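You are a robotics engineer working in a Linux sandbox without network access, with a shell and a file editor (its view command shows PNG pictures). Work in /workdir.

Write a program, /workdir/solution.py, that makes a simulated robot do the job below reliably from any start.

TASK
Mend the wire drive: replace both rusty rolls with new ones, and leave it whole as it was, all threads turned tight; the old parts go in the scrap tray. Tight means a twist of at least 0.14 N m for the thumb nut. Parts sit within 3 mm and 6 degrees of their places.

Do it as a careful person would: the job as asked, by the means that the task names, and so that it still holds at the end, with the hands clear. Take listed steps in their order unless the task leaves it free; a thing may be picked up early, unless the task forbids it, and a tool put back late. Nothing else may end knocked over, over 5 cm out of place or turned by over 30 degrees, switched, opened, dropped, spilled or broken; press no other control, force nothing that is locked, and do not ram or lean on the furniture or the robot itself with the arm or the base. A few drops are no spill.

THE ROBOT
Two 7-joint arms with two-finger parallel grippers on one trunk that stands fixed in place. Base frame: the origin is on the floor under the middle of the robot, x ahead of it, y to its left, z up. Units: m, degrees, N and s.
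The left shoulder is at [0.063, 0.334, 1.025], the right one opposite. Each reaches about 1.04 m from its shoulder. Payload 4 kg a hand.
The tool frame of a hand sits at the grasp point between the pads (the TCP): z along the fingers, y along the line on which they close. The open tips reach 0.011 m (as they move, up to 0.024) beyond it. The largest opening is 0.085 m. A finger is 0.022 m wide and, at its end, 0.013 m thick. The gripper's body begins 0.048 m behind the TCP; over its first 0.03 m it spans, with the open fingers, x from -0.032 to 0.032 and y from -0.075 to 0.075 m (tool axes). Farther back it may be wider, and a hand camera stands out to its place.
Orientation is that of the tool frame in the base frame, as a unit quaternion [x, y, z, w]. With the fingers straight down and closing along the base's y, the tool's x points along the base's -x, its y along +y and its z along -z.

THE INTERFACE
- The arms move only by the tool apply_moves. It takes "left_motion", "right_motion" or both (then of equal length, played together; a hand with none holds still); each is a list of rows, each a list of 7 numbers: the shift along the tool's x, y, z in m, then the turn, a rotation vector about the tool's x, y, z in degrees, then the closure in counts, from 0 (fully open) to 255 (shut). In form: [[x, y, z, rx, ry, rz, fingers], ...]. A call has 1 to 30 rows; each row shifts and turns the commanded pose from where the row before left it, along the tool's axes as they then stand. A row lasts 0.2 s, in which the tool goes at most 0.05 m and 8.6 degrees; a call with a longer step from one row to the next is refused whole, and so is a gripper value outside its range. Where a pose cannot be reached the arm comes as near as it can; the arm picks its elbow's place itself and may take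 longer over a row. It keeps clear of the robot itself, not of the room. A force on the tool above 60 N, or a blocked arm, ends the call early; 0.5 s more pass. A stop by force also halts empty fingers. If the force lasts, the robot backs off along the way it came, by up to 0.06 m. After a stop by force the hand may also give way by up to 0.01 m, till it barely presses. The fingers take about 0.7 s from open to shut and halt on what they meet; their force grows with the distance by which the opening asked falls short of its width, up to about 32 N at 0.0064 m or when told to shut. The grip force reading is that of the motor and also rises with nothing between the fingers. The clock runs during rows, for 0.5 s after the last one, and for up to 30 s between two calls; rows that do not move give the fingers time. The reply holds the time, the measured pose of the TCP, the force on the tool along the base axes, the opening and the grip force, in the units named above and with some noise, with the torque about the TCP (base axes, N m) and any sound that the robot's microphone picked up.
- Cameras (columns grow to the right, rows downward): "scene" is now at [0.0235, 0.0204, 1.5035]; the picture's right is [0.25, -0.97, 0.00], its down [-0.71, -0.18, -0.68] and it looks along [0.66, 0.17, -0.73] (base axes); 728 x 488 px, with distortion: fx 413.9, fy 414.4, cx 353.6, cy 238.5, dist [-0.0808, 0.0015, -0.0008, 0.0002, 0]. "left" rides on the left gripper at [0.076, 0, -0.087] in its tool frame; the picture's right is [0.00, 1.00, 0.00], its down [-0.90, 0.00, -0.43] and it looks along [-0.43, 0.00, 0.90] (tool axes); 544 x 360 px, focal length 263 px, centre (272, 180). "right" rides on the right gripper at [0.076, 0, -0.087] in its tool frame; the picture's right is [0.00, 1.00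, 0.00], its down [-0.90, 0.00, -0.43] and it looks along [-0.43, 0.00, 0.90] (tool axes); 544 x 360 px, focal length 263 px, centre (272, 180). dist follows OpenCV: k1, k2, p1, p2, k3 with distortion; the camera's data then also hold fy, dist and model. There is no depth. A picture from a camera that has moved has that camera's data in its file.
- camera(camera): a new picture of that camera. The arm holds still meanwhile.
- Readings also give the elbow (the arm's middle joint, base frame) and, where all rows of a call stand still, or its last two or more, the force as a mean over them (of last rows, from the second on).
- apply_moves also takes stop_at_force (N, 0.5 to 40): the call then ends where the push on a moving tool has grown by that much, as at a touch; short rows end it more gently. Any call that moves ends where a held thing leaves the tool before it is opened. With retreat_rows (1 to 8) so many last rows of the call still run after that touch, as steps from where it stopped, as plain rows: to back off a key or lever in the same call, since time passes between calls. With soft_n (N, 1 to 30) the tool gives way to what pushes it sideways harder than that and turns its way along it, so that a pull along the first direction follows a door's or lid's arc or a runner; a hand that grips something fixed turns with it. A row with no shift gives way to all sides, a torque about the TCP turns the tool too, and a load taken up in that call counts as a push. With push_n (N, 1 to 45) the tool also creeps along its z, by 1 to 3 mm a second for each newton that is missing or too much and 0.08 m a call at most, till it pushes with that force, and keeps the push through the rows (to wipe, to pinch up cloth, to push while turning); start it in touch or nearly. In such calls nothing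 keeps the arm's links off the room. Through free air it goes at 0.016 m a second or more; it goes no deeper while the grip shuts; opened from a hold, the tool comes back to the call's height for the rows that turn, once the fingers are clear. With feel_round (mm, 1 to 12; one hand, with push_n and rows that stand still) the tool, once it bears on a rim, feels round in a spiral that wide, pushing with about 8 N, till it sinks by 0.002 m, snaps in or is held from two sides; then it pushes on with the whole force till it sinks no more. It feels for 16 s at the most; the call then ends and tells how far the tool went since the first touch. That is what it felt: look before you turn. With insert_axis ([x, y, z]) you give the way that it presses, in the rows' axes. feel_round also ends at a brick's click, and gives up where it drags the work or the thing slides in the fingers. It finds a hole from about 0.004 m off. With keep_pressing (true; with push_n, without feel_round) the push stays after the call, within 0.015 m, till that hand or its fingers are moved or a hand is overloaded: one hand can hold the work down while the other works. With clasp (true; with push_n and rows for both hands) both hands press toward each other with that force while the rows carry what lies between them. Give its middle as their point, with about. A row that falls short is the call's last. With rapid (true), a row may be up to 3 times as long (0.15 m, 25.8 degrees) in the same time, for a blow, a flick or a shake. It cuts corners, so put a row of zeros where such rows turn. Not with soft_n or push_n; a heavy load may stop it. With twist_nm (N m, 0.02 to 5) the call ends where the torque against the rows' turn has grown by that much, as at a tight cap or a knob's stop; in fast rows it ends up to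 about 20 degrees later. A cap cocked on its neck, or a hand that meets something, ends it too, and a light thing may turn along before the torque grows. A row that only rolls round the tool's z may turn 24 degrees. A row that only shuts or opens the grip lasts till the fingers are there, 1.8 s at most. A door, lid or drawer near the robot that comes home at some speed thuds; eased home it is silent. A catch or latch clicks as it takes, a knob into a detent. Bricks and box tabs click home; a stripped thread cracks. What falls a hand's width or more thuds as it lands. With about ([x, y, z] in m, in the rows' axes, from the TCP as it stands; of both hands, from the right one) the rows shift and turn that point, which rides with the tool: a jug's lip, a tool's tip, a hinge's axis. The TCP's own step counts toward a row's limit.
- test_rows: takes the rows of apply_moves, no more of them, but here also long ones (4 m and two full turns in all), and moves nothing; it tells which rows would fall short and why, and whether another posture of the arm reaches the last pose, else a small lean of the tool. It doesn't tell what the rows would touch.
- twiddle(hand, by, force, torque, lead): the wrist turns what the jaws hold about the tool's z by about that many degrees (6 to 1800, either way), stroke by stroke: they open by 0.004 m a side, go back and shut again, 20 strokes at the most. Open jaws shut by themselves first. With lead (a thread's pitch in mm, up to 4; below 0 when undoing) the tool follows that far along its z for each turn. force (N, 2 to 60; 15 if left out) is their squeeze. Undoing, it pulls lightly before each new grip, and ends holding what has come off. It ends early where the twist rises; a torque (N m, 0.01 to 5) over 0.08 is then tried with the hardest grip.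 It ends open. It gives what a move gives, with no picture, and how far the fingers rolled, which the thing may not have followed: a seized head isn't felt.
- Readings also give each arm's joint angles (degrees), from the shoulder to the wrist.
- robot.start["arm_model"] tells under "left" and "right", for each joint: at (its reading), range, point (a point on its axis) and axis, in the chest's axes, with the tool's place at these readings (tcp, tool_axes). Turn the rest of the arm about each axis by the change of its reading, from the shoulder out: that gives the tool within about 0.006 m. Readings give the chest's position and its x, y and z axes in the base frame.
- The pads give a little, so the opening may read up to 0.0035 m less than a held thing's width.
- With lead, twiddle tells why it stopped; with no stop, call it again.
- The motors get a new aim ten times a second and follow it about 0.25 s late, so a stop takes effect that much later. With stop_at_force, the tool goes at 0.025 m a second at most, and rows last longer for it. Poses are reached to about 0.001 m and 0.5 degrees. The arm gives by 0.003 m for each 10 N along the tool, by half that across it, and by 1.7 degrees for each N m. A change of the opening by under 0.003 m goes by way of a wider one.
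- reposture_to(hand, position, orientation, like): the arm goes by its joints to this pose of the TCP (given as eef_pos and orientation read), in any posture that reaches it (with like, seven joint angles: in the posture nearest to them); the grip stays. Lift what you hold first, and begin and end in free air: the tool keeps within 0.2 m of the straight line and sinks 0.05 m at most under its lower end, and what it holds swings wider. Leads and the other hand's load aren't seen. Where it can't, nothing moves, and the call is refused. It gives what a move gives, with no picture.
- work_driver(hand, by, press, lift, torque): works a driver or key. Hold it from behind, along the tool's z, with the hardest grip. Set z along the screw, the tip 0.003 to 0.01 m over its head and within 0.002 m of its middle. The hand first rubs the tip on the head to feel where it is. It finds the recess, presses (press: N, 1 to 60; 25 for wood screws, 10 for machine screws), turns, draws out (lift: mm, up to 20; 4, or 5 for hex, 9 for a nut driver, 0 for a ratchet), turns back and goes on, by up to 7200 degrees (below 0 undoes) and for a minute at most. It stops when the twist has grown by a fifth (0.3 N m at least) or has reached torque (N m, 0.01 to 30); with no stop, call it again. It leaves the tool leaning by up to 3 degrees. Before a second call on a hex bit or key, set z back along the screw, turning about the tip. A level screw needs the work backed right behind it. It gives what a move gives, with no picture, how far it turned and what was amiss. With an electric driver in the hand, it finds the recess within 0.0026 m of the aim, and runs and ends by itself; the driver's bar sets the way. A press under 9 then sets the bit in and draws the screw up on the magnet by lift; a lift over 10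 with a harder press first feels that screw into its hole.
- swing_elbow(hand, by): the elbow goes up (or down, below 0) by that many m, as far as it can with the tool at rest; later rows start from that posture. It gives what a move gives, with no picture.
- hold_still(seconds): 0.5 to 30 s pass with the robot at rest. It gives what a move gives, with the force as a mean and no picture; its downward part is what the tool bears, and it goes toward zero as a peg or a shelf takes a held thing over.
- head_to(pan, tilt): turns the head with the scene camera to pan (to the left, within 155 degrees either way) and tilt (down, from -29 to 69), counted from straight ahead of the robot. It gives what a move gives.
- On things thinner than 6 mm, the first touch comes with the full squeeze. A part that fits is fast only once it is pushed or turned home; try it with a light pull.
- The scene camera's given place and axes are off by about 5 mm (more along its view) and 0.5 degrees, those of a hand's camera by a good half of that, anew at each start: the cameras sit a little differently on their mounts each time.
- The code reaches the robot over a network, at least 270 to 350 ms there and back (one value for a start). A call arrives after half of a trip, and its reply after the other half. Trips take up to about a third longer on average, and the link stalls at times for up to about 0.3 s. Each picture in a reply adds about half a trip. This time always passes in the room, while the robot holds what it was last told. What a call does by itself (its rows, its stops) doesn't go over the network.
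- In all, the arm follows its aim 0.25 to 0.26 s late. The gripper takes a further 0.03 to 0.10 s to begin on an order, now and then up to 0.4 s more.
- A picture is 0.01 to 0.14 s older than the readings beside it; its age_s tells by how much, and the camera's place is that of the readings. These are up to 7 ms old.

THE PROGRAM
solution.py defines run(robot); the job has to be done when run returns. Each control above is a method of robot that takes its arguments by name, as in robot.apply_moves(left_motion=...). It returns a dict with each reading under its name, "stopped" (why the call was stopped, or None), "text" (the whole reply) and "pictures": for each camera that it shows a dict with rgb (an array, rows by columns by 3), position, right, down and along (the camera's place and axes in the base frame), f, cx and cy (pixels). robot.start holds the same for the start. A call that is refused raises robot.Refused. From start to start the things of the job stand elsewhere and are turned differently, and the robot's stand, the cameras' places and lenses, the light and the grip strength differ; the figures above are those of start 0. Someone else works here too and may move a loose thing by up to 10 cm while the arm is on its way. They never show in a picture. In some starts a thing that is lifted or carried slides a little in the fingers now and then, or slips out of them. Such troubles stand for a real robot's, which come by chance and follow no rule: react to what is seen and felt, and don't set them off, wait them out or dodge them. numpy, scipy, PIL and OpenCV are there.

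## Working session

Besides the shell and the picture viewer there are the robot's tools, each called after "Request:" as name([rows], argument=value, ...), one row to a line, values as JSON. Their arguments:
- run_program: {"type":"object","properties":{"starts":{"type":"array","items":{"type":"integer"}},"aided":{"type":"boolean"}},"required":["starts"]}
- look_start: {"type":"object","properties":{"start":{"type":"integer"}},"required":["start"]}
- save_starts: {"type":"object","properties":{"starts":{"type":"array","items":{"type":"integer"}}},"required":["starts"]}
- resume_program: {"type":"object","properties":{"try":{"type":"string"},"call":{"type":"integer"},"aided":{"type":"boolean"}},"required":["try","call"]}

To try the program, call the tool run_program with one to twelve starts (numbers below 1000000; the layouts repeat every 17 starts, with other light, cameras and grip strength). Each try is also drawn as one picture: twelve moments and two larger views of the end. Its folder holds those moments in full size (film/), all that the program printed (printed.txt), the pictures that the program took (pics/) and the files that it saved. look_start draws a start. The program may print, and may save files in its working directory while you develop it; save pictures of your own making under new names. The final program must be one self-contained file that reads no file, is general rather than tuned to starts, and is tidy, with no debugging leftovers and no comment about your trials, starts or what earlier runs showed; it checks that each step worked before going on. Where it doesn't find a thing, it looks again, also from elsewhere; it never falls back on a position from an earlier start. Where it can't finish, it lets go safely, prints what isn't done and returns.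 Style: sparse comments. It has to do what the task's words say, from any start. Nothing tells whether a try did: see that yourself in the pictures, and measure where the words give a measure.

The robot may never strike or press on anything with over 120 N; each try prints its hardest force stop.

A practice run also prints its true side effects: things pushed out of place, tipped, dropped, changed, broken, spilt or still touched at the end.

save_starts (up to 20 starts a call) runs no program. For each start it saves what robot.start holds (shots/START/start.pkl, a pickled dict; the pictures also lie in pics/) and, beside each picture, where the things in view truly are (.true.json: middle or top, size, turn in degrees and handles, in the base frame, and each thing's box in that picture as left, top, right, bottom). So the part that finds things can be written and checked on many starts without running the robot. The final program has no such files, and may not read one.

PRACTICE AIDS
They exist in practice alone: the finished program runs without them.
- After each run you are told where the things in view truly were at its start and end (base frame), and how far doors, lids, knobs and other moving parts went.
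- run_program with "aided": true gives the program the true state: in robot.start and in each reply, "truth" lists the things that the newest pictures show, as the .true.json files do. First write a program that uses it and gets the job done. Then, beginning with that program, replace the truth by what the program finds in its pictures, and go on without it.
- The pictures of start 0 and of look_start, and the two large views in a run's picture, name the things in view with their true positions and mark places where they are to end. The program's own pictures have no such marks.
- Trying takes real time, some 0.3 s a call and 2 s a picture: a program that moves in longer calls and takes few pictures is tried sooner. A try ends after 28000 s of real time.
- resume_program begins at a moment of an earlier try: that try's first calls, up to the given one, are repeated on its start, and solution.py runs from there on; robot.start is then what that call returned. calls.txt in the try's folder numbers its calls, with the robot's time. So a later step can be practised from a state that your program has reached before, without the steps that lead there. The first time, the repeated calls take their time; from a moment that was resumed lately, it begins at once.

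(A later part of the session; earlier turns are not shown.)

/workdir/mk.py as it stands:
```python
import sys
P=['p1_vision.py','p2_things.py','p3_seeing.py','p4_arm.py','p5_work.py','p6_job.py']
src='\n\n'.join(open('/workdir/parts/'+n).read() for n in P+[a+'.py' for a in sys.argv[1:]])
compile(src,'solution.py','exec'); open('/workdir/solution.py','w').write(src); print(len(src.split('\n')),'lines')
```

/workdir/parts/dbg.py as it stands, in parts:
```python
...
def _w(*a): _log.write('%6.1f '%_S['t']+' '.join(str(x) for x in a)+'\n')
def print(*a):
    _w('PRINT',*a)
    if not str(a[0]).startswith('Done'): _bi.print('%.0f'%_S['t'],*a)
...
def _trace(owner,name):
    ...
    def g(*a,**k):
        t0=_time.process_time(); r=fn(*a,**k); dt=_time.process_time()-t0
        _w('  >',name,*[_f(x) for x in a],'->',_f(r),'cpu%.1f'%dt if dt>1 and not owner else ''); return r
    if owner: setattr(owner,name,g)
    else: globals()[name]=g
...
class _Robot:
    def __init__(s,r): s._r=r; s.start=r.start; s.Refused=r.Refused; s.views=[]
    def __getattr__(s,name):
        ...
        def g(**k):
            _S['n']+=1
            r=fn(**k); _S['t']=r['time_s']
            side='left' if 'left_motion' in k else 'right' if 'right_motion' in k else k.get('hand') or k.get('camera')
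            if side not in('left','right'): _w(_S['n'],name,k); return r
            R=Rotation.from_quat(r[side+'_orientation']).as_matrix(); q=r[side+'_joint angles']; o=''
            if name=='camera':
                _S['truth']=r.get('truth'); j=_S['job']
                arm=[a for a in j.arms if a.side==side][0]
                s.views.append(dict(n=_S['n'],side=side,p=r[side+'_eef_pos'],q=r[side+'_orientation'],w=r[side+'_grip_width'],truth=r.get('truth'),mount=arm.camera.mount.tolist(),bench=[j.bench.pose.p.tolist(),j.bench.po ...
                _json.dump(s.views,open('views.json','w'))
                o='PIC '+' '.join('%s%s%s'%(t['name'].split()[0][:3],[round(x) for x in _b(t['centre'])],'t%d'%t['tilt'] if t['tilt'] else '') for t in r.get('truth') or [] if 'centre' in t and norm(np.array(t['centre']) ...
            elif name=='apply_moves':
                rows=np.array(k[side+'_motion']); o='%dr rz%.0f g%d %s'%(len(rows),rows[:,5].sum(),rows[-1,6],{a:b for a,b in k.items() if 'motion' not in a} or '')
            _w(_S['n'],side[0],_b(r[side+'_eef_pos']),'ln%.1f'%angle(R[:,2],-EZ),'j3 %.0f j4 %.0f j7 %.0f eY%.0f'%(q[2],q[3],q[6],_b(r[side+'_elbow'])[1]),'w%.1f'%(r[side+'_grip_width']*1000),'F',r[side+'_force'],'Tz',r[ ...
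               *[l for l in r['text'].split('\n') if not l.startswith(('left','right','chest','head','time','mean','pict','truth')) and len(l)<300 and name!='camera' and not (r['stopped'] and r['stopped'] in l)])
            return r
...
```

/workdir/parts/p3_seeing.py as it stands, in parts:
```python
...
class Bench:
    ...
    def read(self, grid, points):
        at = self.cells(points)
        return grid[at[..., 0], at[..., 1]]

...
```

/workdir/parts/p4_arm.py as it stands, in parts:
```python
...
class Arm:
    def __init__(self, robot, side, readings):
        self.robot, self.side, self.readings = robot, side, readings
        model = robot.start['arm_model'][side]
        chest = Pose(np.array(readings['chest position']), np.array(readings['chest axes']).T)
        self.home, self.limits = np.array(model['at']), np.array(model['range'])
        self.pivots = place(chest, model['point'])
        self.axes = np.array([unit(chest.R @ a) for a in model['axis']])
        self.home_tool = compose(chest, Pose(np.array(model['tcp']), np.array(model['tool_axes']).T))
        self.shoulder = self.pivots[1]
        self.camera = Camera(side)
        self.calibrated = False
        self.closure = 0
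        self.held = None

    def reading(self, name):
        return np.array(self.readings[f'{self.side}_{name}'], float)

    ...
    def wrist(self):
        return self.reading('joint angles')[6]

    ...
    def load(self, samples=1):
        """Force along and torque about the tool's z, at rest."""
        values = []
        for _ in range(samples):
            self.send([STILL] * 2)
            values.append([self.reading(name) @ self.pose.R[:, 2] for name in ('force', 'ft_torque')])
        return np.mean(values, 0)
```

```bash
cd /workdir && head -30 runs/010_start0/log.txt | cut -c1-400; head -20 runs/010_start13/log.txt | cut -c1-400; cat runs/010_start0/calls.txt | head -8 | cut -c1-600
```

```text
   0.0   > find_drive v0 -> <[703.6, 179.6, 724.6] tilt0> 
   0.0 PRINT Done: find the drive.
   4.9 1 r [-332.2, -373.1, 349.4] ln0.1 j3 -126 j4 96 j7 176 eY-653 w85.2 F [-0.5, 0.0, -0.3] Tz 0.01 30r rz-225 g0  
   5.9 2 r [-332.6, -372.6, 349.4] ln0.0 j3 -125 j4 96 j7 176 eY-648 w85.2 F [-0.3, 0.5, -0.3] Tz 0.03 1r rz-0 g0  
   7.2 3 r [-333.8, -373.0, 348.2] ln0.2 j3 -126 j4 96 j7 176 eY-650 w85.2 F [0.9, -0.6, -0.5] Tz 0.0 19r rz-135 g0  
   8.5 4 r [-334.9, -373.6, 347.3] ln0.1 j3 -126 j4 96 j7 175 eY-649 w85.2 F [-0.3, -0.2, -0.4] Tz 0.02 19r rz-135 g0  
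   8.5 PRINT Trying again: the hand did not get where it should.
   9.8 5 r [-335.7, -373.6, 347.4] ln0.6 j3 -126 j4 97 j7 175 eY-648 w85.2 F [-0.6, 0.6, 0.6] Tz -0.02 19r rz-135 g0  
  11.1 6 r [-336.7, -374.1, 346.5] ln0.5 j3 -126 j4 97 j7 175 eY-648 w85.2 F [-0.4, -0.1, 0.0] Tz 0.03 19r rz-134 g0  
  12.4 7 r [-337.4, -375.5, 345.6] ln0.7 j3 -127 j4 97 j7 176 eY-652 w85.2 F [0.0, -0.6, 0.7] Tz -0.03 19r rz-134 g0  
  12.4 PRINT Trying again: the hand did not get where it should.
  13.8 8 r [-338.6, -375.4, 344.7] ln0.7 j3 -127 j4 98 j7 176 eY-655 w85.2 F [-0.7, 0.6, -1.4] Tz -0.01 19r rz-134 g0  
  15.0 9 r [-339.2, -375.7, 344.6] ln1.2 j3 -127 j4 98 j7 176 eY-654 w85.2 F [-0.6, -1.2, 0.1] Tz -0.02 19r rz-133 g0  
  16.3 10 r [-340.1, -376.4, 343.8] ln1.0 j3 -128 j4 98 j7 175 eY-654 w85.2 F [0.0, 1.0, -0.3] Tz 0.03 19r rz-133 g0  
  16.3 PRINT Trying again: the hand did not get where it should.
  17.8 11 r [-341.0, -376.5, 343.7] ln0.9 j3 -128 j4 98 j7 175 eY-653 w85.2 F [-0.5, 0.4, 0.4] Tz -0.03 19r rz-133 g0  
  19.0 12 r [-341.8, -377.6, 342.6] ln1.3 j3 -128 j4 99 j7 176 eY-652 w85.2 F [0.0, 0.0, -0.8] Tz 0.01 19r rz-133 g0  
  20.3 13 r [-343.6, -377.5, 342.0] ln1.3 j3 -128 j4 99 j7 176 eY-655 w85.2 F [-0.2, 0.1, 0.0] Tz -0.01 19r rz-132 g0  
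  20.3 PRINT Trying again: the hand did not get where it should.
  21.7 14 r [-344.5, -377.9, 341.1] ln1.3 j3 -128 j4 100 j7 175 eY-655 w85.2 F [-0.4, 0.2, 0.3] Tz 0.0 19r rz-132 g0  
  22.9 15 r [-345.6, -378.3, 341.2] ln1.3 j3 -129 j4 100 j7 176 eY-655 w85.2 F [-0.6, -0.7, 0.1] Tz -0.02 19r rz-132 g0  
  24.2 16 r [-346.2, -379.4, 340.0] ln1.6 j3 -129 j4 100 j7 176 eY-654 w85.2 F [-0.8, 0.1, -0.2] Tz 0.0 19r rz-131 g0  
  24.2 PRINT Trying again: the hand did not get where it should.
  25.6 17 r [-347.5, -379.6, 339.1] ln1.6 j3 -129 j4 101 j7 176 eY-656 w85.2 F [0.2, -0.7, -0.5] Tz -0.01 19r rz-131 g0  
  26.9 18 r [-348.2, -379.8, 338.9] ln1.4 j3 -130 j4 101 j7 175 eY-656 w85.2 F [0.4, -0.5, 1.7] Tz 0.0 19r rz-131 g0  
  28.1 19 r [-349.2, -380.3, 337.8] ln2.1 j3 -130 j4 102 j7 175 eY-653 w85.2 F [0.1, -1.0, -0.3] Tz -0.01 19r rz-130 g0  
  28.1 PRINT Trying again: the hand did not get where it should.
  29.5 20 r [-349.8, -381.5, 337.8] ln2.1 j3 -130 j4 102 j7 175 eY-658 w85.2 F [-0.2, 0.5, -0.2] Tz -0.03 19r rz-130 g0  
  30.8 21 r [-351.1, -381.7, 336.9] ln1.9 j3 -130 j4 102 j7 176 eY-660 w85.2 F [-0.2, -0.2, -0.1] Tz 0.0 19r rz-130 g0  
  32.0 22 r [-352.0, -382.0, 336.0] ln2.1 j3 -130 j4 102 j7 176 eY-658 w85.2 F [-0.1, -0.4, 0.2] Tz -0.01 19r rz-129 g0  
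   0.0   > find_drive v0 -> <[502.8, -479.7, 740.2] tilt0> 
   0.0 PRINT Done: find the drive.
   5.0 1 l [-559.8, 235.1, 329.9] ln0.0 j3 16 j4 100 j7 -3 eY255 w85.3 F [-0.2, 0.0, -0.4] Tz 0.02 19r rz-135 g0  
   9.2 2 r [-51.5, -85.6, 323.7] ln5.1 j3 128 j4 97 j7 -176 eY123 w85.3 F [-0.5, 1.1, -0.3] Tz -0.02 30r rz220 g1  
  10.5 3 r [-51.4, -86.8, 323.9] ln5.1 j3 128 j4 97 j7 -176 eY120 w85.3 F [0.4, 0.5, -0.2] Tz -0.02 19r rz130 g1  
  11.8 4 r [-52.4, -86.9, 322.8] ln5.1 j3 128 j4 97 j7 -176 eY120 w85.3 F [0.0, -0.1, 0.3] Tz 0.0 19r rz129 g1  
  11.8 PRINT Trying again: the hand did not get where it should.
  13.2 5 r [-52.3, -87.7, 321.6] ln5.1 j3 128 j4 98 j7 -176 eY121 w85.3 F [0.4, 0.6, -0.6] Tz -0.04 19r rz129 g1  
  14.5 6 r [-52.9, -88.2, 321.8] ln5.6 j3 129 j4 98 j7 -175 eY119 w85.3 F [0.6, -0.7, 0.4] Tz -0.01 19r rz129 g1  
  15.8 7 r [-53.8, -89.2, 320.8] ln5.6 j3 129 j4 98 j7 -175 eY119 w85.3 F [0.6, 1.1, -0.1] Tz -0.01 19r rz129 g1  
  15.8 PRINT Trying again: the hand did not get where it should.
  17.2 8 r [-53.9, -89.5, 319.8] ln5.8 j3 129 j4 99 j7 -176 eY123 w85.3 F [0.3, 0.4, -0.1] Tz -0.01 19r rz128 g1  
  18.6 9 r [-54.5, -90.1, 319.4] ln5.8 j3 129 j4 99 j7 -176 eY120 w85.3 F [0.7, 0.4, 0.7] Tz -0.01 18r rz128 g1  
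  19.8 10 r [-54.4, -91.3, 318.2] ln6.2 j3 130 j4 100 j7 -175 eY122 w85.3 F [-0.9, -0.6, -0.4] Tz -0.05 18r rz128 g1  
  19.8 PRINT Trying again: the hand did not get where it should.
  21.3 11 r [-55.5, -91.1, 317.4] ln6.2 j3 130 j4 100 j7 -176 eY123 w85.3 F [-0.9, 0.0, -0.1] Tz 0.0 18r rz127 g1  
  22.6 12 r [-55.2, -92.3, 317.3] ln6.2 j3 130 j4 100 j7 -175 eY122 w85.3 F [-0.7, 0.4, 0.1] Tz 0.01 18r rz127 g1  
  23.9 13 r [-56.4, -92.1, 316.4] ln6.2 j3 130 j4 100 j7 -176 eY123 w85.3 F [-0.3, 0.2, -0.3] Tz 0.01 18r rz127 g1  
  23.9 PRINT Trying again: the hand did not get where it should.
  25.4 14 r [-57.0, -93.6, 315.0] ln6.6 j3 130 j4 101 j7 -175 eY123 w85.3 F [-0.2, 0.3, -1.0] Tz 0.0 18r rz126 g1  
1 4.9 s apply_moves
2 5.9 s apply_moves
3 7.2 s apply_moves
4 8.5 s apply_moves
5 9.8 s apply_moves
6 11.1 s apply_moves
7 12.4 s apply_moves
8 13.8 s apply_moves
```

```bash
cd /workdir && head -8 runs/010_start4/log.txt | cut -c1-300; head -8 runs/010_start16/log.txt | cut -c1-300; python3 -c "
import pickle,numpy as np
np.set_printoptions(suppress=True,precision=3,linewidth=200)
for k in (0,4,13):
    s=pickle.load(open(f'shots/{k}/start.pkl','rb'))
    for side in('left','right'):
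        m=s['arm_model'][side]
        print(k,side,'q',s[side+'_joint angles'],'at',m['at'],'\n axis',np.array(m['axis']).round(2).tolist(),'\n tool',np.array(m['tool_axes']).round(2).tolist(),m['range'])
"
```

```text
   0.0   > find_drive v0 -> <[713.4, 122.3, 734.3] tilt0> 
   0.0 PRINT Done: find the drive.
   3.8 1 r [-313.9, -410.9, 351.1] ln0.3 j3 -125 j4 93 j7 176 eY-679 w85.1 F [-0.2, 0.0, -1.0] Tz -0.01 25r rz-180 g0  
   5.0 2 r [-315.1, -410.5, 350.2] ln0.1 j3 -125 j4 94 j7 176 eY-679 w85.1 F [-0.5, 0.3, -0.4] Tz 0.02 16r rz-109 g0  
   6.2 3 r [-315.9, -410.5, 350.2] ln0.1 j3 -125 j4 94 j7 176 eY-679 w85.1 F [0.2, 0.5, -0.5] Tz 0.02 16r rz-108 g0  
   6.2 PRINT Trying again: the hand did not get where it should.
   7.5 4 r [-317.6, -411.2, 348.5] ln0.5 j3 -126 j4 95 j7 175 eY-681 w85.1 F [0.2, -0.2, -0.2] Tz -0.01 16r rz-108 g0  
   8.7 5 r [-318.7, -411.1, 347.9] ln0.5 j3 -126 j4 95 j7 175 eY-682 w85.1 F [0.0, 0.0, -0.1] Tz 0.03 16r rz-108 g0  
   0.0   > find_drive v0 -> <[658.7, -338.1, 737.1] tilt0> 
   0.0 PRINT Done: find the drive.
   5.2 1 l [-567.2, 85.2, 330.4] ln0.3 j3 4 j4 100 j7 7 eY60 w85.3 F [0.2, 0.1, 0.3] Tz -0.03 19r rz-135 g0  
   8.5 2 r [-64.8, -182.8, 339.2] ln4.2 j3 122 j4 86 j7 -176 eY-71 w85.3 F [-0.2, -0.1, -0.1] Tz 0.01 28r rz200 g1  
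   9.7 3 r [-64.7, -183.2, 338.5] ln4.3 j3 121 j4 87 j7 -175 eY-71 w85.3 F [0.1, 0.1, 0.8] Tz -0.04 19r rz133 g1  
  11.0 4 r [-65.3, -183.9, 337.1] ln4.2 j3 122 j4 87 j7 -176 eY-71 w85.3 F [0.2, -0.5, -0.8] Tz -0.06 19r rz133 g1  
  11.0 PRINT Trying again: the hand did not get where it should.
  12.6 5 r [-65.2, -184.0, 336.3] ln4.5 j3 122 j4 88 j7 -176 eY-69 w85.3 F [0.7, -0.5, -1.1] Tz -0.02 19r rz133 g1  
0 left q [34.6, 24.6, 51.6, 88.4, -19.6, 76.5, -161.0] at [34.64, 24.59, 51.59, 88.42, -19.62, 76.47, -160.99] 
 axis [[0.0, 0.0, -1.0], [0.57, 0.82, 0.0], [0.34, -0.24, 0.91], [-0.23, 0.92, 0.33], [0.92, 0.32, -0.23], [-0.33, 0.95, -0.0], [0.0, -0.0, -1.0]] 
 tool [[-1.0, -0.0, -0.0], [-0.0, 1.0, -0.0], [0.0, -0.0, -1.0]] [[-175.0, 175.0], [-126.0, 126.0], [-175.0, 175.0], [2.0, 145.0], [-175.0, 175.0], [-117.0, 117.0], [-175.0, 175.0]]
0 right q [43.5, 17.1, -0.1, 78.5, 0.0, 84.4, 136.4] at [43.55, 17.06, -0.06, 78.49, 0.01, 84.44, 136.4] 
 axis [[0.0, 0.0, 1.0], [-0.69, 0.72, 0.0], [-0.21, -0.2, -0.96], [-0.69, 0.72, 0.0], [-0.72, -0.69, 0.1], [-0.69, 0.72, 0.0], [-0.0, -0.0, 1.0]] 
 tool [[-1.0, 0.0, -0.0], [0.0, 1.0, 0.0], [0.0, 0.0, -1.0]] [[-175.0, 175.0], [-126.0, 126.0], [-175.0, 175.0], [2.0, 145.0], [-175.0, 175.0], [-117.0, 117.0], [-175.0, 175.0]]
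4 left q [-8.5, 8.1, -30.5, 86.7, 4.1, 86.2, 158.0] at [-8.52, 8.13, -30.48, 86.74, 4.14, 86.23, 158.02] 
 axis [[0.0, 0.0, -1.0], [-0.15, 0.99, 0.0], [0.14, 0.02, 0.99], [0.37, 0.93, -0.07], [0.93, -0.37, -0.07], [0.37, 0.93, 0.0], [0.0, 0.0, -1.0]] 
 tool [[-1.0, 0.0, -0.0], [0.0, 1.0, 0.0], [0.0, 0.0, -1.0]] [[-175.0, 175.0], [-126.0, 126.0], [-175.0, 175.0], [2.0, 145.0], [-175.0, 175.0], [-117.0, 117.0], [-175.0, 175.0]]
4 right q [-3.6, 18.4, -41.5, 79.3, 12.1, 86.7, 142.8] at [-3.56, 18.43, -41.52, 79.29, 12.1, 86.7, 142.83] 
 axis [[0.0, 0.0, 1.0], [0.06, 1.0, 0.0], [-0.32, 0.02, -0.95], [-0.58, 0.79, 0.21], [-0.8, -0.6, 0.06], [-0.6, 0.8, 0.0], [-0.0, -0.0, 1.0]] 
 tool [[-1.0, 0.0, -0.0], [0.0, 1.0, 0.0], [0.0, 0.0, -1.0]] [[-175.0, 175.0], [-126.0, 126.0], [-175.0, 175.0], [2.0, 145.0], [-175.0, 175.0], [-117.0, 117.0], [-175.0, 175.0]]
13 left q [38.6, 48.0, 0.6, 25.9, -0.5, 106.1, 141.7] at [38.58, 47.99, 0.64, 25.92, -0.5, 106.08, 141.69] 
 axis [[0.0, 0.0, -1.0], [0.62, 0.78, 0.0], [0.58, -0.46, 0.67], [0.62, 0.79, 0.01], [0.75, -0.6, 0.28], [0.62, 0.78, 0.0], [0.0, -0.0, -1.0]] 
 tool [[-1.0, -0.0, -0.0], [-0.0, 1.0, -0.0], [0.0, -0.0, -1.0]] [[-175.0, 175.0], [-126.0, 126.0], [-175.0, 175.0], [2.0, 145.0], [-175.0, 175.0], [-117.0, 117.0], [-175.0, 175.0]]
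13 right q [-11.3, 8.1, 26.4, 86.5, -3.6, 86.2, -142.2] at [-11.35, 8.09, 26.37, 86.54, -3.6, 86.2, -142.25] 
 axis [[0.0, 0.0, 1.0], [0.2, 0.98, 0.0], [-0.14, 0.03, -0.99], [0.61, 0.79, -0.06], [-0.79, 0.61, 0.07], [0.61, 0.79, 0.0], [-0.0, 0.0, 1.0]] 
 tool [[-1.0, -0.0, -0.0], [-0.0, 1.0, -0.0], [0.0, -0.0, -1.0]] [[-175.0, 175.0], [-126.0, 126.0], [-175.0, 175.0], [2.0, 145.0], [-175.0, 175.0], [-117.0, 117.0], [-175.0, 175.0]]
```

```bash
cd /workdir && python3 - <<'E'
import re
p='parts/p4_arm.py'; s=open(p).read()
s=s.replace("""        self.shoulder = self.pivots[1]
""","""        self.shoulder = self.pivots[1]
        # The last joint is counted about the tool's z on both arms.
        self.sense = np.sign(self.axes[6] @ self.home_tool.R[:, 2])
        self.axes[6] *= self.sense
        self.home[6] *= self.sense
""")
s=s.replace("return self.reading('joint angles')[6]","return self.sense * self.reading('joint angles')[6]")
open(p,'w').write(s)
E
python3 mk.py dbg
```

```text
1588 lines
```

Request:
run_program(starts=[0,4,11,13,16,3], aided=true)

```text
start 0: the program ran to its end; ended at 12 s after 3 calls; force stops 0; side effects: none; picture: runs/011_start0/film.png
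truly, at the start (base frame, m): new roll middle [0.636, 0.033, 0.746], turned -52.0 degrees; new roll middle [0.619, 0.189, 0.746], turned -20.0 degrees; keeper bar middle [0.704, 0.17, 0.819], turned -90.0 degrees; thumb nut middle [0.704, 0.206, 0.833], turned -90.0 degrees; thumb nut middle [0.704, 0.134, 0.833], turned -90.0 degrees; rusty roll middle [0.704, 0.206, 0.809], turned -90.0 degrees; rusty roll middle [0.704, 0.134, 0.809], turned -90.0 degrees; scrap top [0.622, 0.343, 0.744], turned -66.0 degrees; scrap tray middle [0.622, 0.343, 0.755], turned -66.0 degrees
truly, at the end (base frame, m): new roll middle [0.636, 0.033, 0.746], turned -52.0 degrees; new roll middle [0.619, 0.189, 0.746], turned -20.0 degrees; keeper bar middle [0.704, 0.17, 0.819], turned -90.0 degrees; thumb nut middle [0.704, 0.206, 0.833], turned -90.0 degrees; thumb nut middle [0.704, 0.134, 0.833], turned -90.0 degrees; rusty roll middle [0.704, 0.206, 0.809], turned -90.0 degrees; rusty roll middle [0.704, 0.134, 0.809], turned -90.0 degrees; scrap top [0.622, 0.343, 0.744], turned -66.0 degrees; scrap tray middle [0.622, 0.343, 0.755], turned -66.0 degrees; roll board middle [0.701, -0.045, 0.75], turned -90.0 degrees; leaflet middle [1.042, 0.162, 0.873], turned -98.0 degrees; long mitred tube middle [0.651, -0.6, 0.75], turned -180.0 degrees
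Traceback (most recent call last):
  File "solution.py", line 1583, in run
    try: _run(_Robot(robot))
         ~~~~^^^^^^^^^^^^^^^
  File "solution.py", line 1492, in run
    job.attempt(*steps[0][1:])
    ~~~~~~~~~~~^^^^^^^^^^^^^^^
  File "solution.py", line 1155, in attempt
    return step(*arguments)
  File "solution.py", line 1208, in measure
    views = [self.look(arm, self.bench.point(-0.01, 0, 0.06), 0.3)]
             ~~~~~~~~~^^^^^^^^^^^^^^^^^^^^^^^^^^^^^^^^^^^^^^^^^^^^
  File "solution.py", line 875, in look
    return self.snap(arm)
           ~~~~~~~~~^^^^^
  File "solution.py", line 821, in snap
    reply = arm.call('camera', camera=arm.side)
  File "solution.py", line 602, in call
    reply = getattr(self.robot, name)(**arguments)
  File "solution.py", line 1562, in g
    r=fn(**k); _S['t']=r['time_s']
                       ~^^^^^^^^^^
KeyError: 'time_s'

end 12 s

start 4: the program ran to its end; ended at 12 s after 3 calls; force stops 0; side effects: none; picture: runs/011_start4/film.png
truly, at the start (base frame, m): new roll middle [0.76, -0.201, 0.746], turned 166.0 degrees; new roll middle [0.562, -0.149, 0.746], turned 30.0 degrees; keeper bar middle [0.704, 0.12, 0.819], turned -90.0 degrees; thumb nut middle [0.704, 0.156, 0.833], turned -90.0 degrees; thumb nut middle [0.704, 0.084, 0.833], turned -90.0 degrees; rusty roll middle [0.704, 0.156, 0.809], turned -90.0 degrees; rusty roll middle [0.704, 0.084, 0.809], turned -90.0 degrees; scrap top [0.693, 0.338, 0.744], turned -85.0 degrees; roll board middle [0.701, -0.095, 0.75], turned -90.0 degrees
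truly, at the end (base frame, m): new roll middle [0.76, -0.201, 0.746], turned 166.0 degrees; new roll middle [0.562, -0.149, 0.746], turned 30.0 degrees; keeper bar middle [0.704, 0.12, 0.819], turned -90.0 degrees; thumb nut middle [0.704, 0.156, 0.833], turned -90.0 degrees; thumb nut middle [0.704, 0.084, 0.833], turned -90.0 degrees; rusty roll middle [0.704, 0.156, 0.809], turned -90.0 degrees; rusty roll middle [0.704, 0.084, 0.809], turned -90.0 degrees; scrap top [0.693, 0.338, 0.744], turned -85.0 degrees; scrap tray middle [0.693, 0.338, 0.755], turned -85.0 degrees; roll board middle [0.701, -0.095, 0.75], turned -90.0 degrees; leaflet middle [1.006, 0.022, 0.873], turned -102.0 degrees
Traceback (most recent call last):
  File "solution.py", line 1583, in run
    try: _run(_Robot(robot))
         ~~~~^^^^^^^^^^^^^^^
  File "solution.py", line 1492, in run
    job.attempt(*steps[0][1:])
    ~~~~~~~~~~~^^^^^^^^^^^^^^^
  File "solution.py", line 1155, in attempt
    return step(*arguments)
  File "solution.py", line 1208, in measure
    views = [self.look(arm, self.bench.point(-0.01, 0, 0.06), 0.3)]
             ~~~~~~~~~^^^^^^^^^^^^^^^^^^^^^^^^^^^^^^^^^^^^^^^^^^^^
  File "solution.py", line 875, in look
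    return self.snap(arm)
           ~~~~~~~~~^^^^^
  File "solution.py", line 821, in snap
    reply = arm.call('camera', camera=arm.side)
  File "solution.py", line 602, in call
    reply = getattr(self.robot, name)(**arguments)
  File "solution.py", line 1562, in g
    r=fn(**k); _S['t']=r['time_s']
                       ~^^^^^^^^^^
KeyError: 'time_s'

end 11 s

start 11: the program ran to its end; ended at 12 s after 3 calls; force stops 0; side effects: none; picture: runs/011_start11/film.png
truly, at the start (base frame, m): new roll middle [0.642, 0.029, 0.746], turned 147.0 degrees; new roll middle [0.632, -0.056, 0.746], turned 158.0 degrees; keeper bar middle [0.704, 0.07, 0.819], turned -90.0 degrees; thumb nut middle [0.704, 0.106, 0.833], turned -90.0 degrees; thumb nut middle [0.704, 0.034, 0.833], turned -90.0 degrees; rusty roll middle [0.704, 0.106, 0.809], turned -90.0 degrees; rusty roll middle [0.704, 0.034, 0.809], turned -90.0 degrees; scrap top [0.733, 0.303, 0.744], turned -89.0 degrees
truly, at the end (base frame, m): new roll middle [0.642, 0.029, 0.746], turned 147.0 degrees; new roll middle [0.632, -0.056, 0.746], turned 158.0 degrees; keeper bar middle [0.704, 0.07, 0.819], turned -90.0 degrees; thumb nut middle [0.704, 0.106, 0.833], turned -90.0 degrees; thumb nut middle [0.704, 0.034, 0.833], turned -90.0 degrees; rusty roll middle [0.704, 0.106, 0.809], turned -90.0 degrees; rusty roll middle [0.704, 0.034, 0.809], turned -90.0 degrees; scrap top [0.733, 0.303, 0.744], turned -89.0 degrees; scrap tray middle [0.733, 0.303, 0.755], turned -89.0 degrees; roll board middle [0.701, -0.145, 0.75], turned -90.0 degrees; leaflet middle [1.035, -0.045, 0.873], turned -95.0 degrees
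Traceback (most recent call last):
  File "solution.py", line 1583, in run
    try: _run(_Robot(robot))
         ~~~~^^^^^^^^^^^^^^^
  File "solution.py", line 1492, in run
    job.attempt(*steps[0][1:])
    ~~~~~~~~~~~^^^^^^^^^^^^^^^
  File "solution.py", line 1155, in attempt
    return step(*arguments)
  File "solution.py", line 1208, in measure
    views = [self.look(arm, self.bench.point(-0.01, 0, 0.06), 0.3)]
             ~~~~~~~~~^^^^^^^^^^^^^^^^^^^^^^^^^^^^^^^^^^^^^^^^^^^^
  File "solution.py", line 875, in look
    return self.snap(arm)
           ~~~~~~~~~^^^^^
  File "solution.py", line 821, in snap
    reply = arm.call('camera', camera=arm.side)
  File "solution.py", line 602, in call
    reply = getattr(self.robot, name)(**arguments)
  File "solution.py", line 1562, in g
    r=fn(**k); _S['t']=r['time_s']
                       ~^^^^^^^^^^
KeyError: 'time_s'

end 12 s

start 13: the program ran to its end; ended at 11 s after 3 calls; force stops 0; side effects: none; picture: runs/011_start13/film.png
truly, at the start (base frame, m): new roll middle [0.405, -0.401, 0.746], turned 23.0 degrees; new roll middle [0.391, -0.671, 0.756], turned 16.0 degrees; keeper bar middle [0.512, -0.483, 0.819], turned -135.0 degrees; thumb nut middle [0.538, -0.458, 0.833], turned -135.0 degrees; thumb nut middle [0.487, -0.509, 0.833], turned -135.0 degrees; rusty roll middle [0.538, -0.458, 0.809], turned -135.0 degrees; rusty roll middle [0.487, -0.509, 0.809], turned -135.0 degrees; scrap top [0.591, -0.263, 0.744], turned -137.0 degrees; roll board middle [0.387, -0.618, 0.75], turned -128.0 degrees; scrap tray middle [0.591, -0.263, 0.755], turned -137.0 degrees
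truly, at the end (base frame, m): new roll middle [0.405, -0.401, 0.746], turned 23.0 degrees; new roll middle [0.391, -0.671, 0.756], turned 16.0 degrees; keeper bar middle [0.512, -0.483, 0.819], turned -135.0 degrees; thumb nut middle [0.538, -0.458, 0.833], turned -135.0 degrees; thumb nut middle [0.487, -0.509, 0.833], turned -135.0 degrees; rusty roll middle [0.538, -0.458, 0.809], turned -135.0 degrees; rusty roll middle [0.487, -0.509, 0.809], turned -135.0 degrees; scrap top [0.591, -0.263, 0.744], turned -137.0 degrees; roll board middle [0.387, -0.618, 0.75], turned -128.0 degrees; scrap tray middle [0.591, -0.263, 0.755], turned -137.0 degrees; leaflet middle [0.717, -0.784, 0.873], turned -134.0 degrees
Traceback (most recent call last):
  File "solution.py", line 1583, in run
    try: _run(_Robot(robot))
         ~~~~^^^^^^^^^^^^^^^
  File "solution.py", line 1492, in run
    job.attempt(*steps[0][1:])
    ~~~~~~~~~~~^^^^^^^^^^^^^^^
  File "solution.py", line 1155, in attempt
    return step(*arguments)
  File "solution.py", line 1208, in measure
    views = [self.look(arm, self.bench.point(-0.01, 0, 0.06), 0.3)]
             ~~~~~~~~~^^^^^^^^^^^^^^^^^^^^^^^^^^^^^^^^^^^^^^^^^^^^
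  File "solution.py", line 875, in look
    return self.snap(arm)
           ~~~~~~~~~^^^^^
  File "solution.py", line 821, in snap
    reply = arm.call('camera', camera=arm.side)
  File "solution.py", line 602, in call
    reply = getattr(self.robot, name)(**arguments)
  File "solution.py", line 1562, in g
    r=fn(**k); _S['t']=r['time_s']
                       ~^^^^^^^^^^
KeyError: 'time_s'

end 10 s

start 16: the program ran to its end; ended at 12 s after 3 calls; force stops 0; side effects: none; picture: runs/011_start16/film.png
truly, at the start (base frame, m): new roll middle [0.744, -0.267, 0.75], turned -39.0 degrees; new roll middle [0.567, -0.498, 0.758], turned -57.0 degrees; keeper bar middle [0.653, -0.342, 0.819], turned -135.0 degrees; thumb nut middle [0.679, -0.317, 0.833], turned -135.0 degrees; thumb nut middle [0.628, -0.368, 0.833], turned -135.0 degrees; rusty roll middle [0.679, -0.317, 0.809], turned -135.0 degrees; rusty roll middle [0.628, -0.368, 0.809], turned -135.0 degrees; scrap top [0.779, -0.123, 0.744], turned -165.0 degrees; roll board middle [0.51, -0.455, 0.75], turned -149.0 degrees
truly, at the end (base frame, m): new roll middle [0.744, -0.267, 0.75], turned -39.0 degrees; new roll middle [0.567, -0.498, 0.758], turned -57.0 degrees; keeper bar middle [0.653, -0.342, 0.819], turned -135.0 degrees; thumb nut middle [0.679, -0.317, 0.833], turned -135.0 degrees; thumb nut middle [0.628, -0.368, 0.833], turned -135.0 degrees; rusty roll middle [0.679, -0.317, 0.809], turned -135.0 degrees; rusty roll middle [0.628, -0.368, 0.809], turned -135.0 degrees; scrap top [0.779, -0.123, 0.744], turned -165.0 degrees; roll board middle [0.51, -0.455, 0.75], turned -149.0 degrees; scrap tray middle [0.779, -0.123, 0.755], turned -165.0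 degrees; leaflet middle [0.899, -0.538, 0.873], turned -131.0 degrees
Traceback (most recent call last):
  File "solution.py", line 1583, in run
    try: _run(_Robot(robot))
         ~~~~^^^^^^^^^^^^^^^
  File "solution.py", line 1492, in run
    job.attempt(*steps[0][1:])
    ~~~~~~~~~~~^^^^^^^^^^^^^^^
  File "solution.py", line 1155, in attempt
    return step(*arguments)
  File "solution.py", line 1208, in measure
    views = [self.look(arm, self.bench.point(-0.01, 0, 0.06), 0.3)]
             ~~~~~~~~~^^^^^^^^^^^^^^^^^^^^^^^^^^^^^^^^^^^^^^^^^^^^
  File "solution.py", line 875, in look
    return self.snap(arm)
           ~~~~~~~~~^^^^^
  File "solution.py", line 821, in snap
    reply = arm.call('camera', camera=arm.side)
  File "solution.py", line 602, in call
    reply = getattr(self.robot, name)(**arguments)
  File "solution.py", line 1562, in g
    r=fn(**k); _S['t']=r['time_s']
                       ~^^^^^^^^^^
KeyError: 'time_s'

end 11 s

start 3: the program ran to its end; ended at 12 s after 3 calls; force stops 0; side effects: none; picture: runs/011_start3/film.png
truly, at the start (base frame, m): new roll middle [0.689, -0.046, 0.758], turned -39.0 degrees; new roll middle [0.634, 0.194, 0.746], turned -13.0 degrees; keeper bar middle [0.704, 0.17, 0.819], turned -90.0 degrees; thumb nut middle [0.704, 0.206, 0.833], turned -90.0 degrees; thumb nut middle [0.704, 0.134, 0.833], turned -90.0 degrees; rusty roll middle [0.704, 0.206, 0.809], turned -90.0 degrees; rusty roll middle [0.704, 0.134, 0.809], turned -90.0 degrees; scrap top [0.714, 0.432, 0.744], turned -52.0 degrees; scrap tray middle [0.714, 0.432, 0.755], turned -52.0 degrees
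truly, at the end (base frame, m): new roll middle [0.689, -0.046, 0.758], turned -39.0 degrees; new roll middle [0.634, 0.194, 0.746], turned -13.0 degrees; keeper bar middle [0.704, 0.17, 0.819], turned -90.0 degrees; thumb nut middle [0.704, 0.206, 0.833], turned -90.0 degrees; thumb nut middle [0.704, 0.134, 0.833], turned -90.0 degrees; rusty roll middle [0.704, 0.206, 0.809], turned -90.0 degrees; rusty roll middle [0.704, 0.134, 0.809], turned -90.0 degrees; scrap top [0.714, 0.432, 0.744], turned -52.0 degrees; roll board middle [0.752, -0.002, 0.75], turned -73.0 degrees; scrap tray middle [0.714, 0.432, 0.755], turned -52.0 degrees; leaflet middle [0.981, 0.22, 0.873], turned -92.0 degrees; long mitred tube middle [0.651, -0.6, 0.75], turned -180.0 degrees
Traceback (most recent call last):
  File "solution.py", line 1583, in run
    try: _run(_Robot(robot))
         ~~~~^^^^^^^^^^^^^^^
  File "solution.py", line 1492, in run
    job.attempt(*steps[0][1:])
    ~~~~~~~~~~~^^^^^^^^^^^^^^^
  File "solution.py", line 1155, in attempt
    return step(*arguments)
  File "solution.py", line 1208, in measure
    views = [self.look(arm, self.bench.point(-0.01, 0, 0.06), 0.3)]
             ~~~~~~~~~^^^^^^^^^^^^^^^^^^^^^^^^^^^^^^^^^^^^^^^^^^^^
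  File "solution.py", line 875, in look
    return self.snap(arm)
           ~~~~~~~~~^^^^^
  File "solution.py", line 821, in snap
    reply = arm.call('camera', camera=arm.side)
  File "solution.py", line 602, in call
    reply = getattr(self.robot, name)(**arguments)
  File "solution.py", line 1562, in g
    r=fn(**k); _S['t']=r['time_s']
                       ~^^^^^^^^^^
KeyError: 'time_s'

end 11 s
```

```bash
cd /workdir && grep -n "camera" runs/008_start0/solution.py 2>/dev/null | head; ls runs/008_start0 runs/011_start0 runs/011_start0/pics; cat runs/011_start0/log.txt | head -5 | cut -c1-250; cat runs/011_start0/pics/*left.json | tail -40 | tr -d '\n ' | cut -c1-800
```

```text
100:        r=robot.camera(camera='left'); note(r); log.append((tag,r['truth'],L.last['left_eef_pos'],L.last['left_grip_width'])); json.dump(log,open('log.json','w'))
runs/008_start0:
calls.txt
film
film.png
log.json
pics
printed.txt
solution.py

runs/011_start0:
calls.txt
film
film.png
ground.png
log.txt
pics
printed.txt
solution.py

runs/011_start0/pics:
000_left.json
000_left.png
000_right.json
000_right.png
000_scene.json
000_scene.png
005_left.json
005_left.png
   0.0   > find_drive v0 -> <[703.6, 179.6, 724.6] tilt0> 
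   0.0 PRINT Done: find the drive.
   5.2 1 r [-333.2, -624.2, 330.6] ln0.1 j3 32 j4 101 j7 68 eY-510 w85.2 F [-0.5, 0.1, -0.3] Tz 0.01 19r rz135 g0  
  11.5 2 l [-52.3, 10.6, 258.9] ln11.9 j3 5 j4 71 j7 -11 eY91 w85.2 F [0.4, 0.7, 0.3] Tz 0.02 25r rz180 g1  
  11.5 Traceback (most recent call last):
{"position":[0.4263,0.328,1.1076],"right":[-0.0013,1.0,-0.0006],"down":[0.9024,0.0015,0.4308],"along":[0.4308,0.0,-0.9024],"f":262.6,"cx":272.0,"cy":180.0,"age_s":0.012}{"position":[0.7084,0.195,1.0845],"right":[-0.0026,-0.9989,0.048],"down":[-0.9707,0.014,0.2396],"along":[-0.24,-0.0459,-0.9697],"f":262.6,"cx":272.0,"cy":180.0,"age_s":0.028}
```

```bash
cd /workdir && python3 - <<'E'
p='parts/dbg.py'; s=open(p).read()
s=s.replace("r=fn(**k); _S['t']=r['time_s']","r0=fn(**k); s.last.update(r0); r=dict(s.last); r['truth']=r0.get('truth'); r['stopped']=r0.get('stopped'); _S['t']=r['time_s']\n            if _S['n']<4: _w('keys',list(r0))")
s=s.replace("s.views=[]","s.views=[]; s.last=dict(r.start)")
s=s.replace("_w(_S['n'],name,k); return r","_w(_S['n'],name,k); return r0").replace("            return r\n        return g","            return r0\n        return g")
open(p,'w').write(s)
E
python3 mk.py dbg
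```

```text
1589 lines
```

Request:
run_program(starts=[0,13], aided=true)

```text
start 0: the program ran to its end; ended at 1224 s after 520 calls; force stops 0; side effects: none; picture: runs/012_start0/film.png
truly, at the start (base frame, m): new roll middle [0.636, 0.033, 0.746], turned -52.0 degrees; new roll middle [0.619, 0.189, 0.746], turned -20.0 degrees; keeper bar middle [0.704, 0.17, 0.819], turned -90.0 degrees; thumb nut middle [0.704, 0.206, 0.833], turned -90.0 degrees; thumb nut middle [0.704, 0.134, 0.833], turned -90.0 degrees; rusty roll middle [0.704, 0.206, 0.809], turned -90.0 degrees; rusty roll middle [0.704, 0.134, 0.809], turned -90.0 degrees; scrap top [0.622, 0.343, 0.744], turned -66.0 degrees; scrap tray middle [0.622, 0.343, 0.755], turned -66.0 degrees
truly, at the end (base frame, m): new roll middle [0.704, 0.206, 0.809], turned 172.0 degrees; new roll middle [0.703, 0.134, 0.809], turned -125.0 degrees; keeper bar middle [0.705, 0.17, 0.819], turned -90.0 degrees; thumb nut middle [0.704, 0.206, 0.833], turned -171.0 degrees; thumb nut middle [0.704, 0.134, 0.833], turned -102.0 degrees; rusty roll middle [0.633, 0.319, 0.75], turned -31.0 degrees; rusty roll middle [0.613, 0.364, 0.75], turned -60.0 degrees; scrap top [0.622, 0.343, 0.744], turned -66.0 degrees; scrap tray middle [0.622, 0.343, 0.755], turned -66.0 degrees; roll board middle [0.701, -0.045, 0.75], turned -90.0 degrees; long mitred tube middle [0.651, -0.6, 0.75], turned -180.0 degrees
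752 Trying again: the thumb nut does not take the thread.
754 While setting it down, the thumb nut slipped out.
end 1224 s

start 13: the program ran to its end; ended at 953 s after 428 calls; force stops 0; side effects: none; picture: runs/012_start13/film.png
truly, at the start (base frame, m): new roll middle [0.405, -0.401, 0.746], turned 23.0 degrees; new roll middle [0.391, -0.671, 0.756], turned 16.0 degrees; keeper bar middle [0.512, -0.483, 0.819], turned -135.0 degrees; thumb nut middle [0.538, -0.458, 0.833], turned -135.0 degrees; thumb nut middle [0.487, -0.509, 0.833], turned -135.0 degrees; rusty roll middle [0.538, -0.458, 0.809], turned -135.0 degrees; rusty roll middle [0.487, -0.509, 0.809], turned -135.0 degrees; scrap top [0.591, -0.263, 0.744], turned -137.0 degrees; roll board middle [0.387, -0.618, 0.75], turned -128.0 degrees; scrap tray middle [0.591, -0.263, 0.755], turned -137.0 degrees
truly, at the end (base frame, m): new roll middle [0.538, -0.458, 0.809], turned 38.0 degrees; new roll middle [0.487, -0.509, 0.809], turned 174.0 degrees; keeper bar middle [0.513, -0.483, 0.819], turned -135.0 degrees; thumb nut middle [0.538, -0.458, 0.833], turned -159.0 degrees; thumb nut middle [0.487, -0.509, 0.833], turned 162.0 degrees; rusty roll middle [0.575, -0.282, 0.75], turned -120.0 degrees; rusty roll middle [0.61, -0.246, 0.75], turned -133.0 degrees; scrap top [0.591, -0.263, 0.744], turned -137.0 degrees; roll board middle [0.387, -0.618, 0.75], turned -128.0 degrees; scrap tray middle [0.591, -0.263, 0.755], turned -137.0 degrees
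508 Trying again: the new roll has slid in the fingers.
end 952 s
```

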